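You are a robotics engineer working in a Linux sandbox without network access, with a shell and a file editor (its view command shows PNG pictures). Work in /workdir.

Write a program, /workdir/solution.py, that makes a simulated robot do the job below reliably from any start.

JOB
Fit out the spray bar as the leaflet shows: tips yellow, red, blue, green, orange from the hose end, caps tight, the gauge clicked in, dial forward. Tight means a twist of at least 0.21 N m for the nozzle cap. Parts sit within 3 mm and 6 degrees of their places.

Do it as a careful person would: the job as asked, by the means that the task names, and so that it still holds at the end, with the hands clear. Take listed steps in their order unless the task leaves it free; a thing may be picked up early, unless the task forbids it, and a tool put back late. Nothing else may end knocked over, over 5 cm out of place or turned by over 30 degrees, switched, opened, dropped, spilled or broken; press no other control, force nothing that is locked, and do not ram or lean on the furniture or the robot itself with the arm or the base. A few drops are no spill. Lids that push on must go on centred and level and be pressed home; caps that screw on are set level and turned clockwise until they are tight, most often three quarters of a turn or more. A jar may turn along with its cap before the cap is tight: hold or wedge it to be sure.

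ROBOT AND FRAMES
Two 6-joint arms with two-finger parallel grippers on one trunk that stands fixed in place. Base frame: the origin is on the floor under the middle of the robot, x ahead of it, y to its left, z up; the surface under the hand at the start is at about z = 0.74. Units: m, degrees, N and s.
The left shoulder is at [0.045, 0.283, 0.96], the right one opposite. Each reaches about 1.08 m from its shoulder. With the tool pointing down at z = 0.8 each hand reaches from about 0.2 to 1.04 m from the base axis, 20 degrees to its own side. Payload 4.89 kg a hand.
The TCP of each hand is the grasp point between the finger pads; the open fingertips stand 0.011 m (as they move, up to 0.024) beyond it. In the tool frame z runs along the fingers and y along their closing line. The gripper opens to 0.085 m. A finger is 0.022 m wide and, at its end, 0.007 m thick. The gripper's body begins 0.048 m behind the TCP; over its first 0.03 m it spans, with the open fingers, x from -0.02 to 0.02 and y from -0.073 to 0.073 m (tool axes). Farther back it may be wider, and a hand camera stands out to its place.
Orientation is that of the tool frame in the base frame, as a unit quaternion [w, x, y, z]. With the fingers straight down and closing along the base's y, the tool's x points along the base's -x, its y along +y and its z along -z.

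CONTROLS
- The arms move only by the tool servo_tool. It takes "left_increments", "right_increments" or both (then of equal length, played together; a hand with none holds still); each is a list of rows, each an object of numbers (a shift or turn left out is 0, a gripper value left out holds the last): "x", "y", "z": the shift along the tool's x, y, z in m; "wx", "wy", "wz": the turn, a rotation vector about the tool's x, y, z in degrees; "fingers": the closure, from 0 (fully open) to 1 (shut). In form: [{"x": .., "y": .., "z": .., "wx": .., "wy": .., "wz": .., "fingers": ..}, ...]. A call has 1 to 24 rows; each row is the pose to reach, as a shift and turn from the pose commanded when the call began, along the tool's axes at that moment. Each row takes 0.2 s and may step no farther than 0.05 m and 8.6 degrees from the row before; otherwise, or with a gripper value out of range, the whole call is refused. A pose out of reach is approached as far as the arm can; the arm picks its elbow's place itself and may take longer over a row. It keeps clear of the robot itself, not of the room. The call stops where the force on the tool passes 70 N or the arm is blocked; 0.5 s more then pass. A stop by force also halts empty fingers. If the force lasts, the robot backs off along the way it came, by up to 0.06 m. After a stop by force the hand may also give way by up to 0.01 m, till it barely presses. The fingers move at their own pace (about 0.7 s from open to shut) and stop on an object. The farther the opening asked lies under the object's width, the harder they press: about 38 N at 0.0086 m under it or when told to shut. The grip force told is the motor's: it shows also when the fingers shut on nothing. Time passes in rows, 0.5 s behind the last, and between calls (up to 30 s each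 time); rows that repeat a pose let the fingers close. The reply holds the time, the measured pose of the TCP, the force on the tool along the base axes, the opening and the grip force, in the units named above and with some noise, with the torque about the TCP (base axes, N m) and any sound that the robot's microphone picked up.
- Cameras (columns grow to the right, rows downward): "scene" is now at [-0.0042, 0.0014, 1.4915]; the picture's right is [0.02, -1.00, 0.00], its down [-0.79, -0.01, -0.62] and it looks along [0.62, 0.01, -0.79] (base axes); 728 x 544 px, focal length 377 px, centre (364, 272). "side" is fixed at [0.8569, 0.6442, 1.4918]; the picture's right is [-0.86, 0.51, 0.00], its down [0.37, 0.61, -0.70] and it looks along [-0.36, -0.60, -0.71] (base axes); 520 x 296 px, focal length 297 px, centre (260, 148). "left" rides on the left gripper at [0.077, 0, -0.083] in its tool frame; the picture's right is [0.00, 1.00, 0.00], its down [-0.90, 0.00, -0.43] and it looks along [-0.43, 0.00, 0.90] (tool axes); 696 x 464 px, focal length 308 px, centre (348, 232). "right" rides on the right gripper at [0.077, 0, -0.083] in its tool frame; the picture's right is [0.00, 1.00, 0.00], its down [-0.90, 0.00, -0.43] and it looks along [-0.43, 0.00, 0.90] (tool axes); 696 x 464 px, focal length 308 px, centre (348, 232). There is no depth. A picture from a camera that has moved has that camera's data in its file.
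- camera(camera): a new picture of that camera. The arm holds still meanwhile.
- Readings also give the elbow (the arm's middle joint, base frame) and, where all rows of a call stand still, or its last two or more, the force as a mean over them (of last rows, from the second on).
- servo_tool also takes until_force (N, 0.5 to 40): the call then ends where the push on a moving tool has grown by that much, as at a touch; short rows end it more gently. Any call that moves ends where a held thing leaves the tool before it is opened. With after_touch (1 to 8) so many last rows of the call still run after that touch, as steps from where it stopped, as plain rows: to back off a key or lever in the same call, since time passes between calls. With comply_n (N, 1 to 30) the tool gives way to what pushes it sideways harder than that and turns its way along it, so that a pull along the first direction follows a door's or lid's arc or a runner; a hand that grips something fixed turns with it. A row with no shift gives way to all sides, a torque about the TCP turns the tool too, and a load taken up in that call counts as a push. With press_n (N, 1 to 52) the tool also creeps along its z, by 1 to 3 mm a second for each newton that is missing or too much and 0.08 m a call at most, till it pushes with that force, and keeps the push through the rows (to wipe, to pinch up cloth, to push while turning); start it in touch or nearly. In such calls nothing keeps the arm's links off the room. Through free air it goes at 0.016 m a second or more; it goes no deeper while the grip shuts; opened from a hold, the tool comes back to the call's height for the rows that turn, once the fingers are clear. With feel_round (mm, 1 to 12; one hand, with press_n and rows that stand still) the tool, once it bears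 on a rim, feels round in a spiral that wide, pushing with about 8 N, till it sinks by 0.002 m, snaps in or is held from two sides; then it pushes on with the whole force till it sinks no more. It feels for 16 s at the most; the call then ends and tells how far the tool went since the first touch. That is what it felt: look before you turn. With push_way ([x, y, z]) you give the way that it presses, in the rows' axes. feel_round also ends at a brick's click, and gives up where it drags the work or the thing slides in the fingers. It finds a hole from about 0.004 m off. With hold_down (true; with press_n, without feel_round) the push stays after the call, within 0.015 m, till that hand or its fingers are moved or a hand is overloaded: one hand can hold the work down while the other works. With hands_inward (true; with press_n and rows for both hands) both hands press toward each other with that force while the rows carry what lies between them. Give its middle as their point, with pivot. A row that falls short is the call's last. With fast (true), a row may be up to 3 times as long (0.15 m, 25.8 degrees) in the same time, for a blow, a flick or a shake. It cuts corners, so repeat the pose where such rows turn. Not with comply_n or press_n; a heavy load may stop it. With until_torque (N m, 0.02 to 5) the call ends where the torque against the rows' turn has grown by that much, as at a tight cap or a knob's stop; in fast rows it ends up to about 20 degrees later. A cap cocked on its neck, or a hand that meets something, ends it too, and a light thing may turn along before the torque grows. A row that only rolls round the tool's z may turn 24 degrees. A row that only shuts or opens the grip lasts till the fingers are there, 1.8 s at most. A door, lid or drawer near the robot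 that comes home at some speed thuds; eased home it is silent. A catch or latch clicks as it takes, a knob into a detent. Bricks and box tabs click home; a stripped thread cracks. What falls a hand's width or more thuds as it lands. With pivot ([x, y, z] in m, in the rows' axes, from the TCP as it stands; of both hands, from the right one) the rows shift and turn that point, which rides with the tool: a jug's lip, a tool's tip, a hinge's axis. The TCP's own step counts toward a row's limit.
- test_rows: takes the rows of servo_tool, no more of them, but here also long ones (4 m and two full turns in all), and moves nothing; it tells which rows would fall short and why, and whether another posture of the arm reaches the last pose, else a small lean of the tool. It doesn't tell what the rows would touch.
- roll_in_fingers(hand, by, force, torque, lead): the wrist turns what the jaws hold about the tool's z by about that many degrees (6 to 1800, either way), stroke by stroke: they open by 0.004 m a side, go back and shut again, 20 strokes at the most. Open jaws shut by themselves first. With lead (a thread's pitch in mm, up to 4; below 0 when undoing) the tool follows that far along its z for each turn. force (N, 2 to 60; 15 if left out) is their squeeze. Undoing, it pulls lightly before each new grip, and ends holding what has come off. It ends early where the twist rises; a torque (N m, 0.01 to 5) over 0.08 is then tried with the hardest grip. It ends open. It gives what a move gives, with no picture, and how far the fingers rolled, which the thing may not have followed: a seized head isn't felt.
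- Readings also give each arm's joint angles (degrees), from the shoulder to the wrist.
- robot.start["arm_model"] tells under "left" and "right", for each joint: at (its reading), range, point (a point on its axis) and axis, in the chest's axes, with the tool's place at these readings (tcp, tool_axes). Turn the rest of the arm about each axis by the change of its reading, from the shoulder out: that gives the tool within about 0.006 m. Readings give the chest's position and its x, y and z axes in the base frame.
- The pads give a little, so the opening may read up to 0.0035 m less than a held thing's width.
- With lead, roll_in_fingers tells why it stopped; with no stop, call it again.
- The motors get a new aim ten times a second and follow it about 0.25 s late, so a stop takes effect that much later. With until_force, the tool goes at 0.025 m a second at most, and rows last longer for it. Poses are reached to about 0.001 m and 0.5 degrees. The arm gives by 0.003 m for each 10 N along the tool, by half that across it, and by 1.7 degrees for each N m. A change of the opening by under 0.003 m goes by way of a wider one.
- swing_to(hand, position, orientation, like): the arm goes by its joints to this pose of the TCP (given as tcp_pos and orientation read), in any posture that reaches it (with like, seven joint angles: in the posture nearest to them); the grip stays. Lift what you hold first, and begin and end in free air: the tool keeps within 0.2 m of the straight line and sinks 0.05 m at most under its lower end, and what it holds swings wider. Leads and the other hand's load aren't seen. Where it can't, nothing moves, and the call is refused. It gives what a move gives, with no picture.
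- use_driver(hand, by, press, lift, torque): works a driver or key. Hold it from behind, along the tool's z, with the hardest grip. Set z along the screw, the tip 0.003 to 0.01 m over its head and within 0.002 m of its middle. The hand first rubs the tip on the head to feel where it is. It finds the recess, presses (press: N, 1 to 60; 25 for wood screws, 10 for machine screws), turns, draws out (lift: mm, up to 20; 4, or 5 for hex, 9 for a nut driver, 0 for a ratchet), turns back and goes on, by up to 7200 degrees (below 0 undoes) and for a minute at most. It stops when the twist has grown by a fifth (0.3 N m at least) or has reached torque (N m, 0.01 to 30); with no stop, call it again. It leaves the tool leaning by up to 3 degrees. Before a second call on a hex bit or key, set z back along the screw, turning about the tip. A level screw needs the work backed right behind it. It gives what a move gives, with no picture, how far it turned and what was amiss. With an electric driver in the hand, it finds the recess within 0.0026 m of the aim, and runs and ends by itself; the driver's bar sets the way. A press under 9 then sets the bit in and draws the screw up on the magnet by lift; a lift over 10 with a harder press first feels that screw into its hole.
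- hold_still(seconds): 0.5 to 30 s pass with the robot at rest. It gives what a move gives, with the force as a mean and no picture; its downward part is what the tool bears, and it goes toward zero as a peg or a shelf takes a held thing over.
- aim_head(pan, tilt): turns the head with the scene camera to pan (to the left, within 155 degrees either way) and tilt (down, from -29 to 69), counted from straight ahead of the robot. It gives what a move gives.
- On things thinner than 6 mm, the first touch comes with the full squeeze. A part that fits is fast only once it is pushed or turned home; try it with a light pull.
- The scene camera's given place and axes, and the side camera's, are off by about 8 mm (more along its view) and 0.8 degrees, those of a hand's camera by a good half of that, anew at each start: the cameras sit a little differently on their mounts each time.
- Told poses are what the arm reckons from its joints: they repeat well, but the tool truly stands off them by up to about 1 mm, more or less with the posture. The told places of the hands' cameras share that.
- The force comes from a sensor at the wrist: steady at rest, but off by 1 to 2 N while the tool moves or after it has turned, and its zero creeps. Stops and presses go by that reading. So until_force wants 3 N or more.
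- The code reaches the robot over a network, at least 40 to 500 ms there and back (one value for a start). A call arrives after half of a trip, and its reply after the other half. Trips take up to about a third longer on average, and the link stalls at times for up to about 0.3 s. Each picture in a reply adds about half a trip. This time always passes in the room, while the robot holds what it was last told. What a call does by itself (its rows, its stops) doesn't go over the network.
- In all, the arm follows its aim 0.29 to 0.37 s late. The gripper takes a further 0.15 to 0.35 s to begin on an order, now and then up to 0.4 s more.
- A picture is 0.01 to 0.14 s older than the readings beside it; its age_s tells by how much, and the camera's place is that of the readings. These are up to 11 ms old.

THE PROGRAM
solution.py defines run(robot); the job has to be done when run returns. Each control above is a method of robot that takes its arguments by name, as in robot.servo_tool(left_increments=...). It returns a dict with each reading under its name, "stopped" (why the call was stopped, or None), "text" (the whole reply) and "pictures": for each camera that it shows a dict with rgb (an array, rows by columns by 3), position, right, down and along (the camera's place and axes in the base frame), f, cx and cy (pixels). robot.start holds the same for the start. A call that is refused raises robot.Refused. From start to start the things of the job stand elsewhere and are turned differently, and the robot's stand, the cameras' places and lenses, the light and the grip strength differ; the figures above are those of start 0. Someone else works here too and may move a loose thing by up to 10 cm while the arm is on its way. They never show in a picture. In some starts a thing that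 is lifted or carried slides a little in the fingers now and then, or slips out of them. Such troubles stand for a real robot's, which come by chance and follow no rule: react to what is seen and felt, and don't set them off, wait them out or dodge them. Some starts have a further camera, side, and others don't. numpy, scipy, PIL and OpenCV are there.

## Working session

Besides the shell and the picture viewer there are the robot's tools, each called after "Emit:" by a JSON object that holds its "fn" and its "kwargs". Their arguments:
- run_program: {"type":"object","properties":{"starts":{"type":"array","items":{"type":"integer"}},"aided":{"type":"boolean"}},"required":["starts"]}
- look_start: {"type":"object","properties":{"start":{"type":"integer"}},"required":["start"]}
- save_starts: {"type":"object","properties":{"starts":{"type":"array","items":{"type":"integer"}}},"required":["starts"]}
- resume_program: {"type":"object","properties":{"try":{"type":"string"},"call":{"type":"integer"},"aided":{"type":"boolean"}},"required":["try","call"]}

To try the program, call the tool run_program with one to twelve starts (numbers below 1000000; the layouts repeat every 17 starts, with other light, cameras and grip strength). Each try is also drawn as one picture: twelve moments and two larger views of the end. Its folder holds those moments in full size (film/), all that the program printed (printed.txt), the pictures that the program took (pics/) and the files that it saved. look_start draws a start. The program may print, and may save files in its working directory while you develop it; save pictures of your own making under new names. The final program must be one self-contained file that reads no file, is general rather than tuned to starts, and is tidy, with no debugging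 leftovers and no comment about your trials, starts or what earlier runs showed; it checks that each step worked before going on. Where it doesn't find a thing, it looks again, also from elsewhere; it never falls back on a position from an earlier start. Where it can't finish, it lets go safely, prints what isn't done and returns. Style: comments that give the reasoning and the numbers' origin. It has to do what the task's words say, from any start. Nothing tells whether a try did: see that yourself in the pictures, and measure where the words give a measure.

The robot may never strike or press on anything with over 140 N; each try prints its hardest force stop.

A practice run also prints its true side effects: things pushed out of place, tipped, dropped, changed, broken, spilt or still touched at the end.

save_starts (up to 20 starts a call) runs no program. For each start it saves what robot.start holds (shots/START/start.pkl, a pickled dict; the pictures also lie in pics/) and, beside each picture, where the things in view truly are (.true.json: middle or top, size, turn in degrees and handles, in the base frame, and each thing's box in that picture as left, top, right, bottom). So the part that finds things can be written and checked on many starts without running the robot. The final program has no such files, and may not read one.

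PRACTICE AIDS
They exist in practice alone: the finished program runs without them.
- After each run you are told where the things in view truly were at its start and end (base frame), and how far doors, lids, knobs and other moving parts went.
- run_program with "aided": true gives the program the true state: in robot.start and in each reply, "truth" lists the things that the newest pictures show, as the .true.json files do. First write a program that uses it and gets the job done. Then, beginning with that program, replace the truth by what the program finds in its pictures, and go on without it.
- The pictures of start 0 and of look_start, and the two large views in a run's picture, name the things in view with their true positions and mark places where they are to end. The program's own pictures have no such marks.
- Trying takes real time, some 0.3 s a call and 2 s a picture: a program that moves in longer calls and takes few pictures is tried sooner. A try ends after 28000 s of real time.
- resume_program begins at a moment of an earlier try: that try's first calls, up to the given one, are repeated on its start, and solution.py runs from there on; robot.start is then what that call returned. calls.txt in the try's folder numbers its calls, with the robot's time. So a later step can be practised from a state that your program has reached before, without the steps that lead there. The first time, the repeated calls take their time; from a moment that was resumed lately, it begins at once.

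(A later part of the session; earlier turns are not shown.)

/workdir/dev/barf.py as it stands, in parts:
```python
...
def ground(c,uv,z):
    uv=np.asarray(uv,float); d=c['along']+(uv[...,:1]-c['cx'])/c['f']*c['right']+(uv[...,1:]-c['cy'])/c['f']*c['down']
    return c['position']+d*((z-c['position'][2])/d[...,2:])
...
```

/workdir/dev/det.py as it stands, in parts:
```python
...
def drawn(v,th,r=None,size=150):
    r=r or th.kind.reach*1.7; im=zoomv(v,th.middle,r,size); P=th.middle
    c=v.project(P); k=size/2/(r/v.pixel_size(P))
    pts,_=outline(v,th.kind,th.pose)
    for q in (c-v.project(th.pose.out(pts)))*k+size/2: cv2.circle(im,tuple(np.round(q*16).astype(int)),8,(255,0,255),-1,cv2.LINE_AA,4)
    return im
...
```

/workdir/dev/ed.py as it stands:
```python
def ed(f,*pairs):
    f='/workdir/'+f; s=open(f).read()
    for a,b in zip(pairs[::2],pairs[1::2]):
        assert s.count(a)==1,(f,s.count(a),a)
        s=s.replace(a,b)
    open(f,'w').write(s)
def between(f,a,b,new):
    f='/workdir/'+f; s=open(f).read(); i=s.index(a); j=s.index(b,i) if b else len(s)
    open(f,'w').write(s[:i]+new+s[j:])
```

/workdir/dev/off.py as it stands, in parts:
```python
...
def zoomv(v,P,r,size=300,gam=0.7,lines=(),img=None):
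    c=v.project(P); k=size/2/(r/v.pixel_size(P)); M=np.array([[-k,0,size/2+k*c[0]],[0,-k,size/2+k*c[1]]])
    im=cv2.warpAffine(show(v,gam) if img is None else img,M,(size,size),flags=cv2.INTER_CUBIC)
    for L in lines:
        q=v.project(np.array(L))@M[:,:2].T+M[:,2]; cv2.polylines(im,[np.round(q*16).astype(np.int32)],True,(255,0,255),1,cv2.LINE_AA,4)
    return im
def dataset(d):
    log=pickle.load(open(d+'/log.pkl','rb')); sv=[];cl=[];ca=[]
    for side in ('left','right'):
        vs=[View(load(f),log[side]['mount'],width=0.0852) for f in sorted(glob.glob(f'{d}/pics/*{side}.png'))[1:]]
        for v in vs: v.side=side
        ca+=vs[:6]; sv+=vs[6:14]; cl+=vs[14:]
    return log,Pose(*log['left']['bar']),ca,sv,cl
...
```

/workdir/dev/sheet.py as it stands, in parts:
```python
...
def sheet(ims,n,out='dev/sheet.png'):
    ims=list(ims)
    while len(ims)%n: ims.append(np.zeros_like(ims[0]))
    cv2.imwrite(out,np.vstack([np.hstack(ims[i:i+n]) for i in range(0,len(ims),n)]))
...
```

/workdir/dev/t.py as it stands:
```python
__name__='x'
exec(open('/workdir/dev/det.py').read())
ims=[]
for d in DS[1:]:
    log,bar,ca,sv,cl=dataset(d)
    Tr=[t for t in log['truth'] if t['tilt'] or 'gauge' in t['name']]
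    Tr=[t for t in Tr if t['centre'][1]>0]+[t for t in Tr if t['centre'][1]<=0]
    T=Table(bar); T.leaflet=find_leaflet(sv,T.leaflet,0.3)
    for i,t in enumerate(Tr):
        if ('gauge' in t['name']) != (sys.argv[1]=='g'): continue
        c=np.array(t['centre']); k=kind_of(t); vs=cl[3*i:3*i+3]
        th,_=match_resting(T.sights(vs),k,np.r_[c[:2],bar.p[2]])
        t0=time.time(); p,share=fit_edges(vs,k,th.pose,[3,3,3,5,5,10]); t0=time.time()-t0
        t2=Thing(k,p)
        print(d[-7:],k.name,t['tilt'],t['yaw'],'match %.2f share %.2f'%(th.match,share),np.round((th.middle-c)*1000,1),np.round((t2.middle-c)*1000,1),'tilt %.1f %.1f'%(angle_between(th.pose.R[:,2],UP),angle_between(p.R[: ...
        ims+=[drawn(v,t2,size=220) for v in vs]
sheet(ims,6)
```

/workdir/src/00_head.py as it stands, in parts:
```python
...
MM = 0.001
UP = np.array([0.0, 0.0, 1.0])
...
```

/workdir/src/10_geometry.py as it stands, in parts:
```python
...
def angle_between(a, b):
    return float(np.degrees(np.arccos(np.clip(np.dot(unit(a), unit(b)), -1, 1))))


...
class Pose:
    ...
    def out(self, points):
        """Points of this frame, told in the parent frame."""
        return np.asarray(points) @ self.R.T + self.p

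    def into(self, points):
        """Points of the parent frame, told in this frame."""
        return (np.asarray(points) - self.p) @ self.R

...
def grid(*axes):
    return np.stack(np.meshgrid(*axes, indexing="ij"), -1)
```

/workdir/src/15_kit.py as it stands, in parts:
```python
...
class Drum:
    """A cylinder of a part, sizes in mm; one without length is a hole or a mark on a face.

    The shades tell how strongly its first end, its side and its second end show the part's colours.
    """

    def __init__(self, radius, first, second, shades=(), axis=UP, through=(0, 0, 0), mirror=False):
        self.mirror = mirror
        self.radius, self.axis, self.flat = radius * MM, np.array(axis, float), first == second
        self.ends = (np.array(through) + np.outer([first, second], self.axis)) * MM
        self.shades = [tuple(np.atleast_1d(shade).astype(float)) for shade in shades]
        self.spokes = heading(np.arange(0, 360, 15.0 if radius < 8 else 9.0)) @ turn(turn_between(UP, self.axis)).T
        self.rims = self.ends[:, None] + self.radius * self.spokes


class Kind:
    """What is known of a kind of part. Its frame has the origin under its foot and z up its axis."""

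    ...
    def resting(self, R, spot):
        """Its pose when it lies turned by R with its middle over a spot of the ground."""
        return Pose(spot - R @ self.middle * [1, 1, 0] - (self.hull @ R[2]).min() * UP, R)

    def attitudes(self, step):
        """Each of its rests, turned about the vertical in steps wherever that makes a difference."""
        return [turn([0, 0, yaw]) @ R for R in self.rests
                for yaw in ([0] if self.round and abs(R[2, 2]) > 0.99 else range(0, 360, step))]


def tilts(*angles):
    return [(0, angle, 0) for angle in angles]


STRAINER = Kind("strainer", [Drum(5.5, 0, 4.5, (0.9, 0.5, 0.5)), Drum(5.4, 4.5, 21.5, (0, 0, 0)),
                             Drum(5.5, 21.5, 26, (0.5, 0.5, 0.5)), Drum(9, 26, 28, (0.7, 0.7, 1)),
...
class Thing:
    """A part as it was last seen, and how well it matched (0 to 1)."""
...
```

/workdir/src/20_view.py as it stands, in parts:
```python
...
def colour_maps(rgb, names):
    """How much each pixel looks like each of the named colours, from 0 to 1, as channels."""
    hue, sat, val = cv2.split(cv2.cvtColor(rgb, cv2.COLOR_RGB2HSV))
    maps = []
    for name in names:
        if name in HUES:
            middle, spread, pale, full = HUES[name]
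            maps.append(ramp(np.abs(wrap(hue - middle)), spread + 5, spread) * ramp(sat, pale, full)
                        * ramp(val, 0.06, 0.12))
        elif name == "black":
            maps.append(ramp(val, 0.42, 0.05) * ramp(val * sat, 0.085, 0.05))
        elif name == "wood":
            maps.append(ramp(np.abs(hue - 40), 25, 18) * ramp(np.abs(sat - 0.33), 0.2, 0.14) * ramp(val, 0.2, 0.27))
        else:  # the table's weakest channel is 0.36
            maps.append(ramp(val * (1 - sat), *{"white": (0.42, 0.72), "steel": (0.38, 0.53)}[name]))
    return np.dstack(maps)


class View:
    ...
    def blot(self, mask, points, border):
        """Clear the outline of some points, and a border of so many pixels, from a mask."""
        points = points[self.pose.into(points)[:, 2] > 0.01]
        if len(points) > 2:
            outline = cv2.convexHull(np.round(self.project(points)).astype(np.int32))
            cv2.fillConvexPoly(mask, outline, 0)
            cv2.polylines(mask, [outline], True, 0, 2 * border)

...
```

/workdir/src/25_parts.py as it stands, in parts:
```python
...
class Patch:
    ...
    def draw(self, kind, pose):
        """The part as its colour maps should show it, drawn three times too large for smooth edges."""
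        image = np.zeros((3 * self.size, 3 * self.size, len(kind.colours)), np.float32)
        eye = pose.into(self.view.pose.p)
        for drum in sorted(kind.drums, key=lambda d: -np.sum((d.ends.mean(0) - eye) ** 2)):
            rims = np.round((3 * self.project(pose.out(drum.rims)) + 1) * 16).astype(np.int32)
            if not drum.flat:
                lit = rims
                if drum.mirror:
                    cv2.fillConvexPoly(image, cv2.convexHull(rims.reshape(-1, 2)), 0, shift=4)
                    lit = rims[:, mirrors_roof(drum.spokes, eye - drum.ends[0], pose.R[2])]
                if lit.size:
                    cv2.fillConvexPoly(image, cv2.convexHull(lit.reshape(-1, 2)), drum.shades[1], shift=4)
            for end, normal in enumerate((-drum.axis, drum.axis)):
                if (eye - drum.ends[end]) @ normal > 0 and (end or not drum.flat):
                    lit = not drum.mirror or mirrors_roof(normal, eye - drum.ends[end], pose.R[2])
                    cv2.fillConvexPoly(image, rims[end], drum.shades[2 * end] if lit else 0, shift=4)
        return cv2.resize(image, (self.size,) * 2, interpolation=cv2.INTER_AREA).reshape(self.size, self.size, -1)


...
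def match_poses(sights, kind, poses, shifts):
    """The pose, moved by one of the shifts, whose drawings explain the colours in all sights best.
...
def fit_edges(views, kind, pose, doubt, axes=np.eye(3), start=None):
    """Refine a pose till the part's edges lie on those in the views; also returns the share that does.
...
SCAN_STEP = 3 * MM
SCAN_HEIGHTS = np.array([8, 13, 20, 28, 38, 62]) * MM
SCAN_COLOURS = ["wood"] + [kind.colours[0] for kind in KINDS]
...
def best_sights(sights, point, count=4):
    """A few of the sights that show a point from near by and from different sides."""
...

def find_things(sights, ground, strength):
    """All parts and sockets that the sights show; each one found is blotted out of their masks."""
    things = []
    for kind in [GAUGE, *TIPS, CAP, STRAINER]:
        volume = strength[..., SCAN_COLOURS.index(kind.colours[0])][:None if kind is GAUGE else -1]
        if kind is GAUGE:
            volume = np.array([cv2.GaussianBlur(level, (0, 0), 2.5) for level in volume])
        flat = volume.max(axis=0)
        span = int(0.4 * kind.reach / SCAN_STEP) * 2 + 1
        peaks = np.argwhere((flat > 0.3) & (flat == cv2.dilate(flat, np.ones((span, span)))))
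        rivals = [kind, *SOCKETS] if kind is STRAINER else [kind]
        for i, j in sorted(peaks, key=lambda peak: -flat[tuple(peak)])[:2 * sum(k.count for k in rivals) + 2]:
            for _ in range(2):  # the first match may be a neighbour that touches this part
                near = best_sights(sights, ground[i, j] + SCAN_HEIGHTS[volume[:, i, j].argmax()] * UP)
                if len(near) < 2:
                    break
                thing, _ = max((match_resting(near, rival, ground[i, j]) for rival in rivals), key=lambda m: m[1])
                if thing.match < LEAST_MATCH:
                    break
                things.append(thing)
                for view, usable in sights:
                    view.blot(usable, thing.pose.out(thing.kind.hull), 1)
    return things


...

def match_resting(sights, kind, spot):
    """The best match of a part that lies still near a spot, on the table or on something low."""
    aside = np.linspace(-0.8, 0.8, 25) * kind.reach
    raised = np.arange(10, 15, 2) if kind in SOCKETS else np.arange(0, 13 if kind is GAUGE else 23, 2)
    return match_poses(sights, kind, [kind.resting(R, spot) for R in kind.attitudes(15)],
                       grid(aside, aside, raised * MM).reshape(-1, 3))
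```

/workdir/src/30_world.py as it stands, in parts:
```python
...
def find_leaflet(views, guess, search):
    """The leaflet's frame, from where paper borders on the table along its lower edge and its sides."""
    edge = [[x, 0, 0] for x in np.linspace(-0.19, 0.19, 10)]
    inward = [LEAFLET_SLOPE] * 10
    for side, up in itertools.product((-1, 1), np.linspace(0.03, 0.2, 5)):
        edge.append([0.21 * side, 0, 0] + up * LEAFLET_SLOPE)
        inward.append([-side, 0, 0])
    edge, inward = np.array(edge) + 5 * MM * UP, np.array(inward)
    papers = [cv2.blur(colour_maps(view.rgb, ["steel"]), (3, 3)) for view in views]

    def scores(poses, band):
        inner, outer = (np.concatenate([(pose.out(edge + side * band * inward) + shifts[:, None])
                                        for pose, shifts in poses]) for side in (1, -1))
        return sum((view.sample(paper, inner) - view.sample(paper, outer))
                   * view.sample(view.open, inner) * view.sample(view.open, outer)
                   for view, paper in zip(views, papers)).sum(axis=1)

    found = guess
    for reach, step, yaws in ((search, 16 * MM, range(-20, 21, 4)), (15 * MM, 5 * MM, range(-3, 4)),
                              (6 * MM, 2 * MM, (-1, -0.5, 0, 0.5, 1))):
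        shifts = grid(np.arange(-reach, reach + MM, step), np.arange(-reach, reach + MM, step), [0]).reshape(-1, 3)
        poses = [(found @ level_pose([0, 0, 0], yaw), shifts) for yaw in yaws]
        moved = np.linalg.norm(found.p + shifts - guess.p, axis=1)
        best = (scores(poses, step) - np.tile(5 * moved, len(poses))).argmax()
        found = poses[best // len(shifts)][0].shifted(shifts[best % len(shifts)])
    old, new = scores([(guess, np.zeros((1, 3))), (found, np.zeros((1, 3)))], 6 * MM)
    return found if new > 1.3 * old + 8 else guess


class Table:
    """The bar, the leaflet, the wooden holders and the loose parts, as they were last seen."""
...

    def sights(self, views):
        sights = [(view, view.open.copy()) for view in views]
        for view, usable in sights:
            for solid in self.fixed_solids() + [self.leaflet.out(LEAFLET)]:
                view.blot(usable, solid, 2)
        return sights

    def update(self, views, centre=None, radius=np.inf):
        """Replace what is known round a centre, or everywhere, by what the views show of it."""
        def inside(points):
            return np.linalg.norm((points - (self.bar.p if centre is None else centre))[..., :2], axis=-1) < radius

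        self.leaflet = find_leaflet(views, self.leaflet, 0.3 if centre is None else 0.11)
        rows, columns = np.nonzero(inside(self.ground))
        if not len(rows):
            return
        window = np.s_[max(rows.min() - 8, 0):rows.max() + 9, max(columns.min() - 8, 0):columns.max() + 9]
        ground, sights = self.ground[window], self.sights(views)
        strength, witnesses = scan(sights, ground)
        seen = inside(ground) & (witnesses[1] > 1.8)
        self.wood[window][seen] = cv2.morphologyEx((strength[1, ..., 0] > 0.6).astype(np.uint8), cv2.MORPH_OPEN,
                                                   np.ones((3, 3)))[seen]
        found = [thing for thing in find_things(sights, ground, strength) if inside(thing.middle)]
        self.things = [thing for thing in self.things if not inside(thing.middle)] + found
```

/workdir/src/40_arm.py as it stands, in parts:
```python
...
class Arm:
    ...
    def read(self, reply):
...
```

View /workdir/dev/sheet.png

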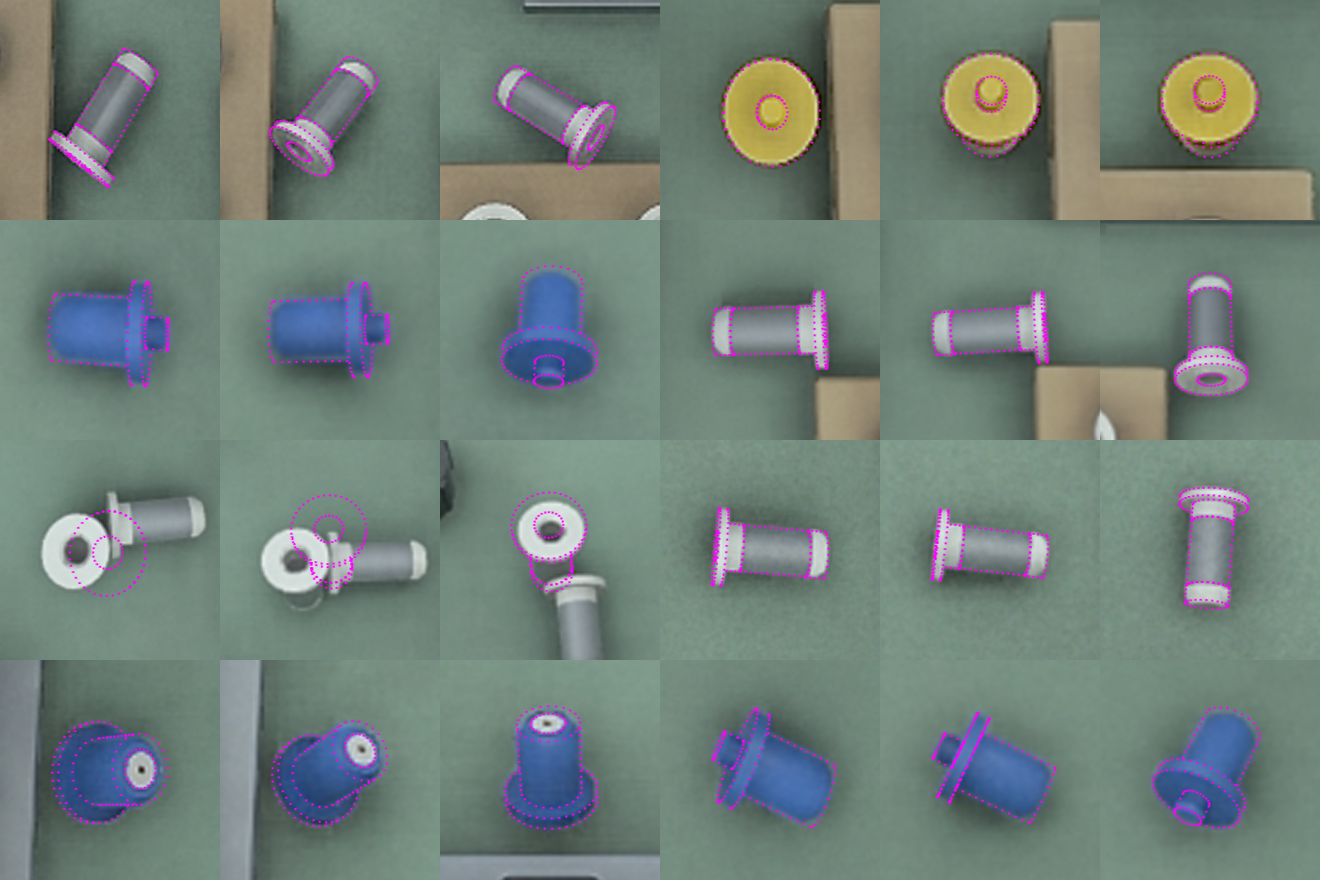

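```bash
cd /workdir && python3 - <<'P'
exec(open('/workdir/dev/ed.py').read())
between('src/15_kit.py','STRAINER = ','KINDS = ','''WHITE, MESH, HOLE, GLOSS, BRASS = (0.45, 1), (0, 0.35), (0, 0), ((1, 0), (0.75, 0)), ((0, 1), (0, 1))
STRAINER = Kind("strainer", [Drum(4, 0, 0, WHITE, -UP), Drum(5.4, 0.8, 4.3, WHITE), Drum(5.3, 4.3, 22, MESH),
                             Drum(5.5, 22, 26, WHITE), Drum(9, 26, 28, WHITE), Drum(3.5, 28, 28, HOLE)],
                ["white"], tilts(0, 82, 180), count=5)
TIPS = [Kind(colour + " tip", [Drum(2.75, 0, 4, GLOSS), Drum(9, 4, 6.5, GLOSS), Drum(5.9, 6.5, 21, GLOSS),
                               Drum(3.3, 22, 22, ((0, 0.45), (0, 0.9)))], [colour, "white"], tilts(0, 31, 102, 180))
        for colour in ("yellow", "red", "blue", "green", "orange")]
CAP = Kind("cap", [Drum(15.1, 0, 17.2, (0.7, 0.5)), Drum(6.3, 17.5, 17.5, (0.9, 0.9)), Drum(11, 0, 0, (0.9, 0.8), -UP)],
           ["black"], tilts(0, 90, 180), count=5)
# The gauge's dial faces its -y. Its steel case is bright only where it mirrors the roof.
CASE = dict(axis=(0, -1, 0), through=(0, 0, 47))
GAUGE = Kind("gauge", [Drum(4.5, 0, 13.5, BRASS), Drum(7.8, 13.5, 22.5, BRASS),
                       Drum(25, -10.5, 11, ((0.9, 0), (0.9, 0)), mirror=True, **CASE),
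                       Drum(22, 11, 11, ((0.7, 0), (1, 0)), **CASE)],
             ["steel", "brass"], [(0, 0, 0), (-90, 0, 0), (90, 0, 0)] + tilts(64, -64))
# The white sockets on the wooden holders are modelled so that they aren't taken for strainers.
SOCKETS = [Kind("socket", [Drum(radius, 0, top, (0.3, 1)), Drum(bore, top, top, HOLE)], ["white"], tilts(0), count)
           for radius, bore, top, count in ((9.5, 6.2, 9.5, 5), (9.5, 3.75, 8, 5), (11, 5.5, 15, 1))]
''')
ed('src/15_kit.py',"The shades tell how strongly its first end, its side and its second end show the part's colours.","The shades tell how strongly it shows the part's colours where it faces sideways and where it faces up.",
"self.shades = [tuple(np.atleast_1d(shade).astype(float)) for shade in shades]","self.shades = np.array(shades, float)",
'''self.radius * self.spokes
''','''self.radius * self.spokes

    def shade(self, upward):
        return np.atleast_1d((1 - upward) * self.shades[0] + upward * self.shades[1]).tolist()
''')
ed('src/25_parts.py','''            if not drum.flat:
''','''            rise = abs(drum.axis @ pose.R[2])
            if not drum.flat:
''','drum.shades[1], shift','drum.shade(0.7 - 0.7 * rise), shift','drum.shades[2 * end] if','drum.shade(rise) if',
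'np.linspace(-0.8, 0.8, 25)','np.linspace(-0.93, 0.93, 29)')
between('src/25_parts.py','def find_things',None,'''def match_resting(sights, kind, spot):
    """The best match of a part that lies still near a spot, on the table or on something low."""
    aside = np.linspace(-0.93, 0.93, 29) * kind.reach
    raised = np.arange(10, 15, 2) if kind in SOCKETS else np.arange(0, 13 if kind is GAUGE else 23, 2)
    return match_poses(sights, kind, [kind.resting(R, spot) for R in kind.attitudes(15)],
                       grid(aside, aside, raised * MM).reshape(-1, 3))


def identify(sights, kind, spot, on_wood):
    """The thing near a spot that shows a kind's colour, judged half by its colours and half by its edges."""
    thing, explained = match_resting(sights, kind, spot)
    if kind is STRAINER and on_wood:
        socket, rival = max((match_resting(sights, socket, spot) for socket in SOCKETS), key=lambda m: m[1])
        thing = socket if rival > 0.85 * explained else thing
    views = [view for view, _ in sights]
    pose, share = fit_edges(views, thing.kind, thing.pose, (3, 3, 3, 4, 4, 15))
    if kind is GAUGE:  # on so large a part, half a step of the attitudes is beyond one fit's grasp
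        pose, share = fit_edges(views, kind, pose, (3, 3, 3, 3, 3, 15))
    return Thing(thing.kind, pose, (thing.match + share) / 2)


def find_things(sights, ground, strength, wood):
    """All parts and sockets that the sights show; each one found is blotted out of their masks."""
    things = []
    for kind in [GAUGE, *TIPS, CAP, STRAINER]:
        volume = strength[..., SCAN_COLOURS.index(kind.colours[0])][:None if kind is GAUGE else -1]
        if kind is GAUGE:
            volume = np.array([cv2.GaussianBlur(level, (0, 0), 2.5) for level in volume])
        flat = volume.max(axis=0)
        span = int(0.4 * kind.reach / SCAN_STEP) * 2 + 1
        peaks = np.argwhere((flat > 0.3) & (flat == cv2.dilate(flat, np.ones((span, span)))))
        for i, j in sorted(peaks, key=lambda peak: -flat[tuple(peak)])[:45 if kind is STRAINER else 2 * kind.count + 2]:
            for _ in range(2):  # the first match may be a neighbour that touches this part
                near = best_sights(sights, ground[i, j] + SCAN_HEIGHTS[volume[:, i, j].argmax()] * UP)
                thing = identify(near, kind, ground[i, j], wood[i, j]) if len(near) > 1 else None
                if thing is None or thing.match < LEAST_MATCH:
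                    break
                things.append(thing)
                for view, usable in sights:
                    for drum in thing.kind.drums:
                        view.blot(usable, thing.pose.out(drum.rims.reshape(-1, 3)), 1)
    return things


LEAST_MATCH = 0.45
''')
ed('src/20_view.py','"white": (0.42, 0.72)','"white": (0.39, 0.72)')
ed('src/30_world.py','return found if new > 1.3 * old + 8 else guess','return found if new > old + 40 * (search < 0.2) * 0.1 else guess',
'find_things(sights, ground, strength) if inside(thing.middle)]','''find_things(sights, ground, strength, self.holders()[window])
                 if inside(thing.middle) and self.holds(thing.middle)]''',
'''    def sights(self''','''    def holds(self, points, margin=0.005):
        x, y, _ = self.bar.into(points).T
        return (np.abs(x - 0.05) < 0.65 - margin) & (np.abs(y) < 0.39 - margin)

    def holders(self):
        """Where the ground is covered by wood, sockets included."""
        return cv2.morphologyEx(self.wood, cv2.MORPH_CLOSE, cv2.getStructuringElement(cv2.MORPH_ELLIPSE, (11, 11)))

    def sights(self''')
P
python3 dev/det.py 1 2 3 4 5 > dev/o1.txt & python3 dev/det.py 6 7 8 9 10 > dev/o2.txt; wait; cat dev/o1.txt dev/o2.txt; sed -i 's/th,_=match_resting(T.sights(vs),k,np.r_\[c\[:2\],bar.p\[2\]\])/th=identify(T.sights(vs),k,np.r_[c[:2],bar.p[2]],False)/' dev/t.py; python3 dev/t.py g
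```

```text
runs/008_start10 18.8 leaflet [0.081 0.182 0.   ] -86.7
blu 0.86/2 cap 0.75/3 cap 0.77/2 cap 0.78/3 cap 0.89/3 cap 0.90/2 gau 0.66/2 dy6 gre 0.64/3 ora 0.82/2 red 0.80/3 str 0.67/2T82 str 0.74/2 str 0.76/1 str 0.86/1 str 0.90/3 yel 0.77/1
   extra: [] sockets [0.77, 0.78, 0.87, 0.89, 0.89, 0.9, 0.9, 0.9, 0.91, 0.93, 0.93]
runs/008_start11 16.5 leaflet [0.07  0.214 0.   ] -89.5
blu 0.90/1 cap 0.84/1 cap 0.88/1 cap 0.88/1 cap 0.89/1 cap 0.90/1 gau 0.71/1 dy-1 gre 0.83/1 ora 0.82/1 red 0.84/1 str 0.91/1 str 0.91/1 str 0.92/0 str 0.92/0 str 0.92/1 yel 0.83/1T180
   extra: [('strainer', 0.48, [-108, -18, 11])] sockets [0.87, 0.88, 0.88, 0.89, 0.89, 0.9, 0.91, 0.91, 0.91, 0.92, 0.93]
runs/008_start13 15.7 leaflet [0.025 0.204 0.   ] -90.4
blu 0.80/2T102 cap 0.81/2 cap 0.82/2 cap 0.83/1 cap 0.83/1 cap 0.84/2 gau 0.71/2 dy1 gre 0.81/2 ora 0.73/3 red 0.75/1 str 0.80/2 str 0.82/1 str 0.91/1 str 0.91/1 str 0.93/2 yel 0.78/2
   extra: [('strainer', 0.46, [-108, -17, 20])] sockets [0.79, 0.8, 0.82, 0.83, 0.85, 0.86, 0.87, 0.89, 0.89, 0.9, 0.9]
runs/008_start16 16.2 leaflet [0.003 0.169 0.   ] -82.0
blu 0.81/0 cap 0.84/2 cap 0.85/1 cap 0.85/2 cap 0.88/2 cap 0.90/1 gau 0.75/0 dy-0 gre 0.81/1 ora 0.78/2 red 0.84/2 str 0.90/1 str 0.90/2 str 0.91/1 str 0.91/2 str 0.92/1 yel 0.76/1
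   extra: [] sockets [0.83, 0.83, 0.85, 0.86, 0.86, 0.87, 0.89, 0.9, 0.91, 0.91, 0.92]
runs/008_start19 18.3 leaflet [-0.049  0.177  0.   ] -92.0
blu 0.80/1 cap 0.77/2 cap 0.80/1 cap 0.83/1 cap 0.83/2 cap 0.84/2 gau 0.87/1T90 gre 0.79/1 ora 0.79/1 red 0.84/1 str 0.90/1 str 0.90/1 str 0.91/2 str 0.92/1 str 0.92/1 yel 0.78/1
   extra: [('cap', 0.49, [96, 46, 14])] sockets [0.85, 0.86, 0.87, 0.87, 0.88, 0.88, 0.9, 0.9, 0.91, 0.92, 0.92]
runs/008_start21 16.6 leaflet [0.077 0.195 0.   ] -95.5

 MISSING strainer[0.776 0.102 0.747]T82
 blu 0.86/1 cap 0.83/2 cap 0.85/2 cap 0.87/2 cap 0.87/2 cap 0.90/1 gau 0.64/2 dy-0 gre 0.76/2 ora 0.79/2 red 0.84/2 str 0.82/1T82 str 0.85/2 str 0.89/2 str 0.91/2 yel 0.78/2
   extra: [('strainer', 0.48, [-142, 17, 6])] sockets [0.81, 0.82, 0.83, 0.87, 0.88, 0.88, 0.89, 0.89, 0.91, 0.92, 0.93]
runs/008_start3 15.5 leaflet [0.007 0.15  0.   ] -88.9
blu 0.79/1 cap 0.81/1 cap 0.81/2 cap 0.85/1 cap 0.86/1 cap 0.87/1 gau 0.75/1 dy1 gre 0.71/2 ora 0.80/0 red 0.81/3 str 0.74/2T83 str 0.76/1 str 0.91/1 str 0.92/1 str 0.93/2 yel 0.79/0
   extra: [('yellow tip', 0.49, [-11, -380, 25])] sockets [0.8, 0.83, 0.86, 0.87, 0.87, 0.89, 0.89, 0.9, 0.91, 0.91, 0.92]
runs/008_start5 15.3 leaflet [0.112 0.151 0.   ] -97.4
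blu 0.87/0T31 cap 0.82/1 cap 0.83/2 cap 0.90/1 cap 0.90/2 cap 0.93/2 gau 0.72/0 dy-0 gre 0.78/1 ora 0.79/1 red 0.87/2 str 0.87/3 str 0.91/2 str 0.92/2 str 0.93/2 str 0.94/2 yel 0.80/1
   extra: [('strainer', 0.5, [-91, -17, 5]), ('strainer', 0.48, [83, -17, 4])] sockets [0.82, 0.84, 0.86, 0.88, 0.89, 0.89, 0.9, 0.9, 0.91, 0.92, 0.92]
runs/008_start8 17.7 leaflet [0.093 0.182 0.   ] -87.5
blu 0.73/1T102 cap 0.80/3 cap 0.81/0 cap 0.84/2 cap 0.86/1 cap 0.87/1 gau 0.72/1 dy1 gre 0.67/1 ora 0.81/1 red 0.84/2 str 0.74/1 str 0.83/1 str 0.87/2 str 0.90/2 str 0.91/2 yel 0.81/1
   extra: [] sockets [0.67, 0.84, 0.85, 0.85, 0.85, 0.86, 0.86, 0.87, 0.89, 0.9, 0.9, 0.91]
runs/008_start9 17.5 leaflet [0.009 0.19  0.   ] -91.4
blu 0.86/1 cap 0.84/1 cap 0.84/3 cap 0.88/2 cap 0.89/1 cap 0.89/2 gau 0.77/1 dy0 gre 0.83/1 ora 0.86/1 red 0.86/1 str 0.89/3 str 0.90/1 str 0.91/1 str 0.91/2 str 0.91/2 yel 0.80/1
   extra: [] sockets [0.86, 0.86, 0.87, 0.87, 0.89, 0.89, 0.9, 0.91, 0.91, 0.93, 0.93]
start10 gauge 0 -26.0 match 0.78 share 0.76 [-0.5  0.6 -2.9] [-0.6  0.6 -2.9] tilt 0.1 0.1 yaw -25.7 -25.7 0.1
start11 gauge 0 14.0 match 0.70 share 0.55 [0.1 0.  0.5] [0.2 0.1 0.5] tilt 0.8 1.2 yaw 13.5 13.5 0.11
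start13 gauge 0 -93.0 match 0.58 share 0.26 [-1.4  4.1  1.3] [-1.3  4.   1. ] tilt 1.2 1.4 yaw -92.9 -92.7 0.1
start16 gauge 0 17.0 match 0.66 share 0.49 [ 0.2  0.2 -0.3] [ 0.3  0.2 -0.3] tilt 1.0 1.8 yaw 17.2 17.3 0.11
start19 gauge 90 -177.0 match 0.88 share 0.87 [0.3 1.  0.1] [0.3 1.  0.2] tilt 90.0 90.1 yaw -177.1 -177.1 0.12
start21 gauge 0 89.0 match 0.70 share 0.52 [ 0.4  0.3 -0.1] [0.3 0.4 0.1] tilt 2.8 3.6 yaw 88.0 88.1 0.06
_start3 gauge 0 -19.0 match 0.66 share 0.60 [-1.9  0.1  0. ] [-0.4 -0.4  0.7] tilt 1.1 1.9 yaw -18.4 -19.1 0.07
_start5 gauge 0 -151.0 match 0.70 share 0.58 [ 0.6  0.3 -0.2] [ 0.7  0.4 -0.1] tilt 1.8 2.7 yaw -151.3 -151.6 0.08
_start8 gauge 0 -11.0 match 0.71 share 0.60 [-0.1  0.4 -0.6] [-0.   0.3 -0.6] tilt 2.1 2.4 yaw -8.8 -9.6 0.08
_start9 gauge 0 -114.0 match 0.61 share 0.50 [ 1.1  0.4 -1.7] [ 0.8 -0.2 -1.9] tilt 1.2 1.5 yaw -116.7 -114.8 0.07
```

View /workdir/dev/sheet.png

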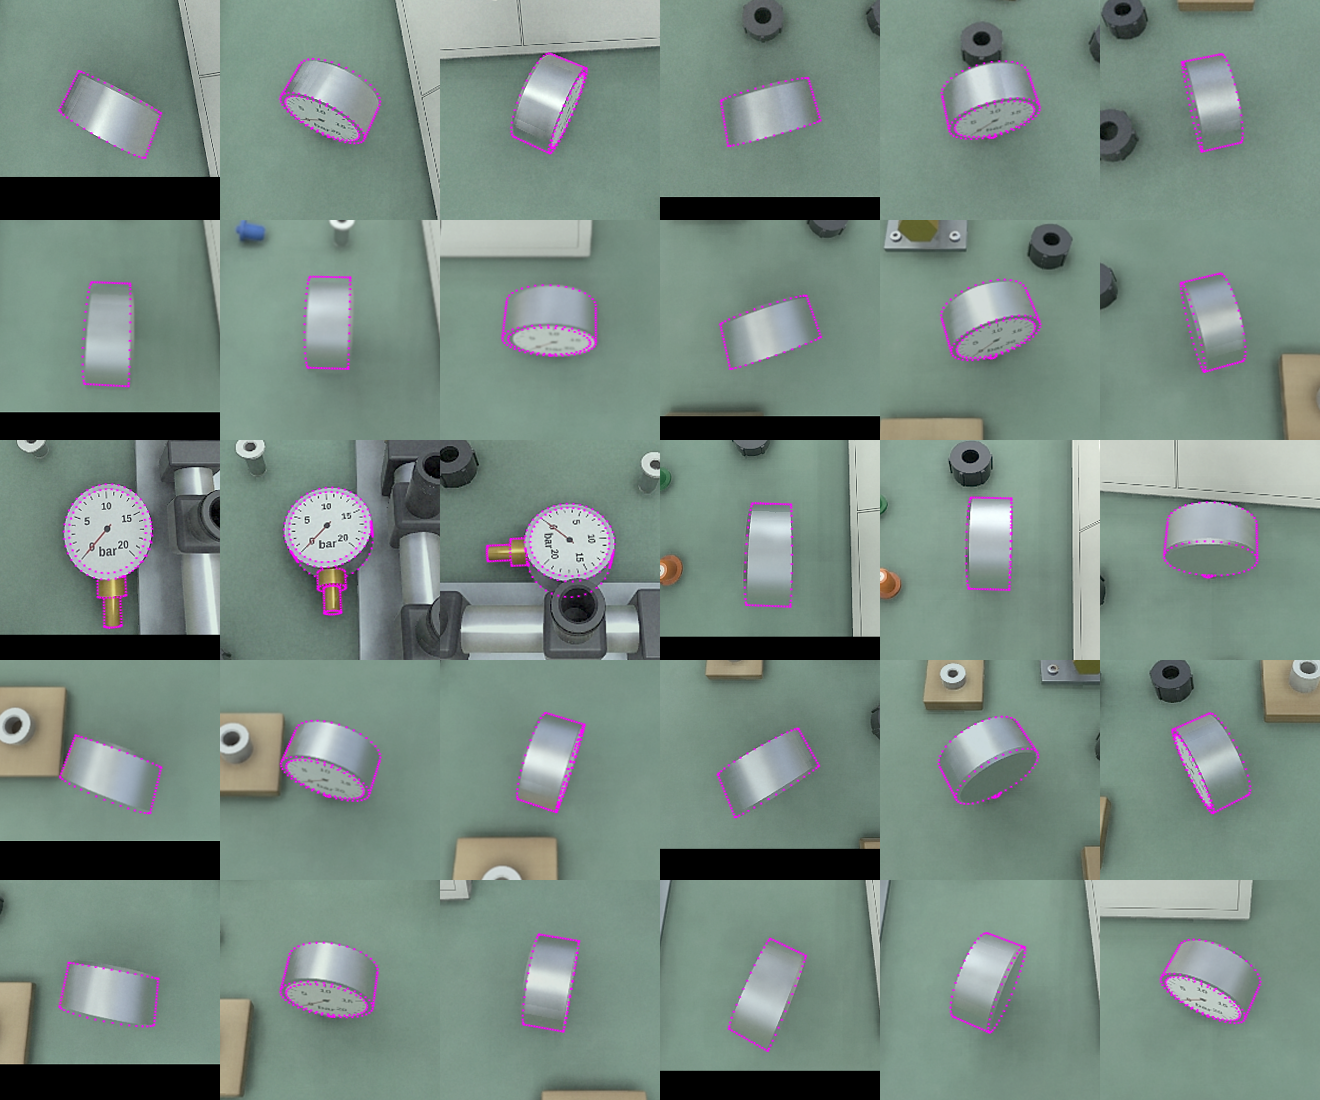

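```bash
cd /workdir && cp dev/t.py dev/fitview.py && cat > dev/t.py <<'E'
__name__='x'
exec(open('/workdir/dev/det.py').read())
log,bar,ca,sv,cl=dataset('runs/008_start21'); c=np.array([0.776,0.102,0.747])
old=identify; ims=[]
def identify(s,k,spot,w):
    t=old(s,k,spot,w)
    if np.linalg.norm(spot-c)<0.03:
        print(k.name,np.round((spot-c)*1000),np.round((t.middle-c)*1000),round(angle_between(t.pose.R[:,2],UP)),round(t.match,2))
        r=[drawn(v,t,0.035,160) for v,u in s]+[zoomv(v,t.middle,0.035,160,img=(np.dstack([1-u]+[colour_maps(v.rgb,k.colours)[...,0]]*2)*255).astype(np.uint8)) for v,u in s]
        ims.extend(r+[r[0]*0]*(8-len(r)))
    return t
T=Table(bar); T.leaflet=find_leaflet(sv,T.leaflet,0.3); T.update(ca+sv,c,0.08)
sheet(ims,8)
E
python3 dev/t.py
```

```text
gauge [20.  6. -7.] [18. 12. 14.] 64 0.23
cap [20.  6. -7.] [12.  0.  8.] 88 0.39
cap [ 2. -9. -7.] [ 4. -1.  8.] 90 0.39
strainer [20.  3. -7.] [22.  6.  8.] 0 0.85
strainer [-10.  -3.  -7.] [ 0. -1.  1.] 81 0.77
strainer [-10.  -3.  -7.] [-25.  -2.   6.] 80 0.22
```

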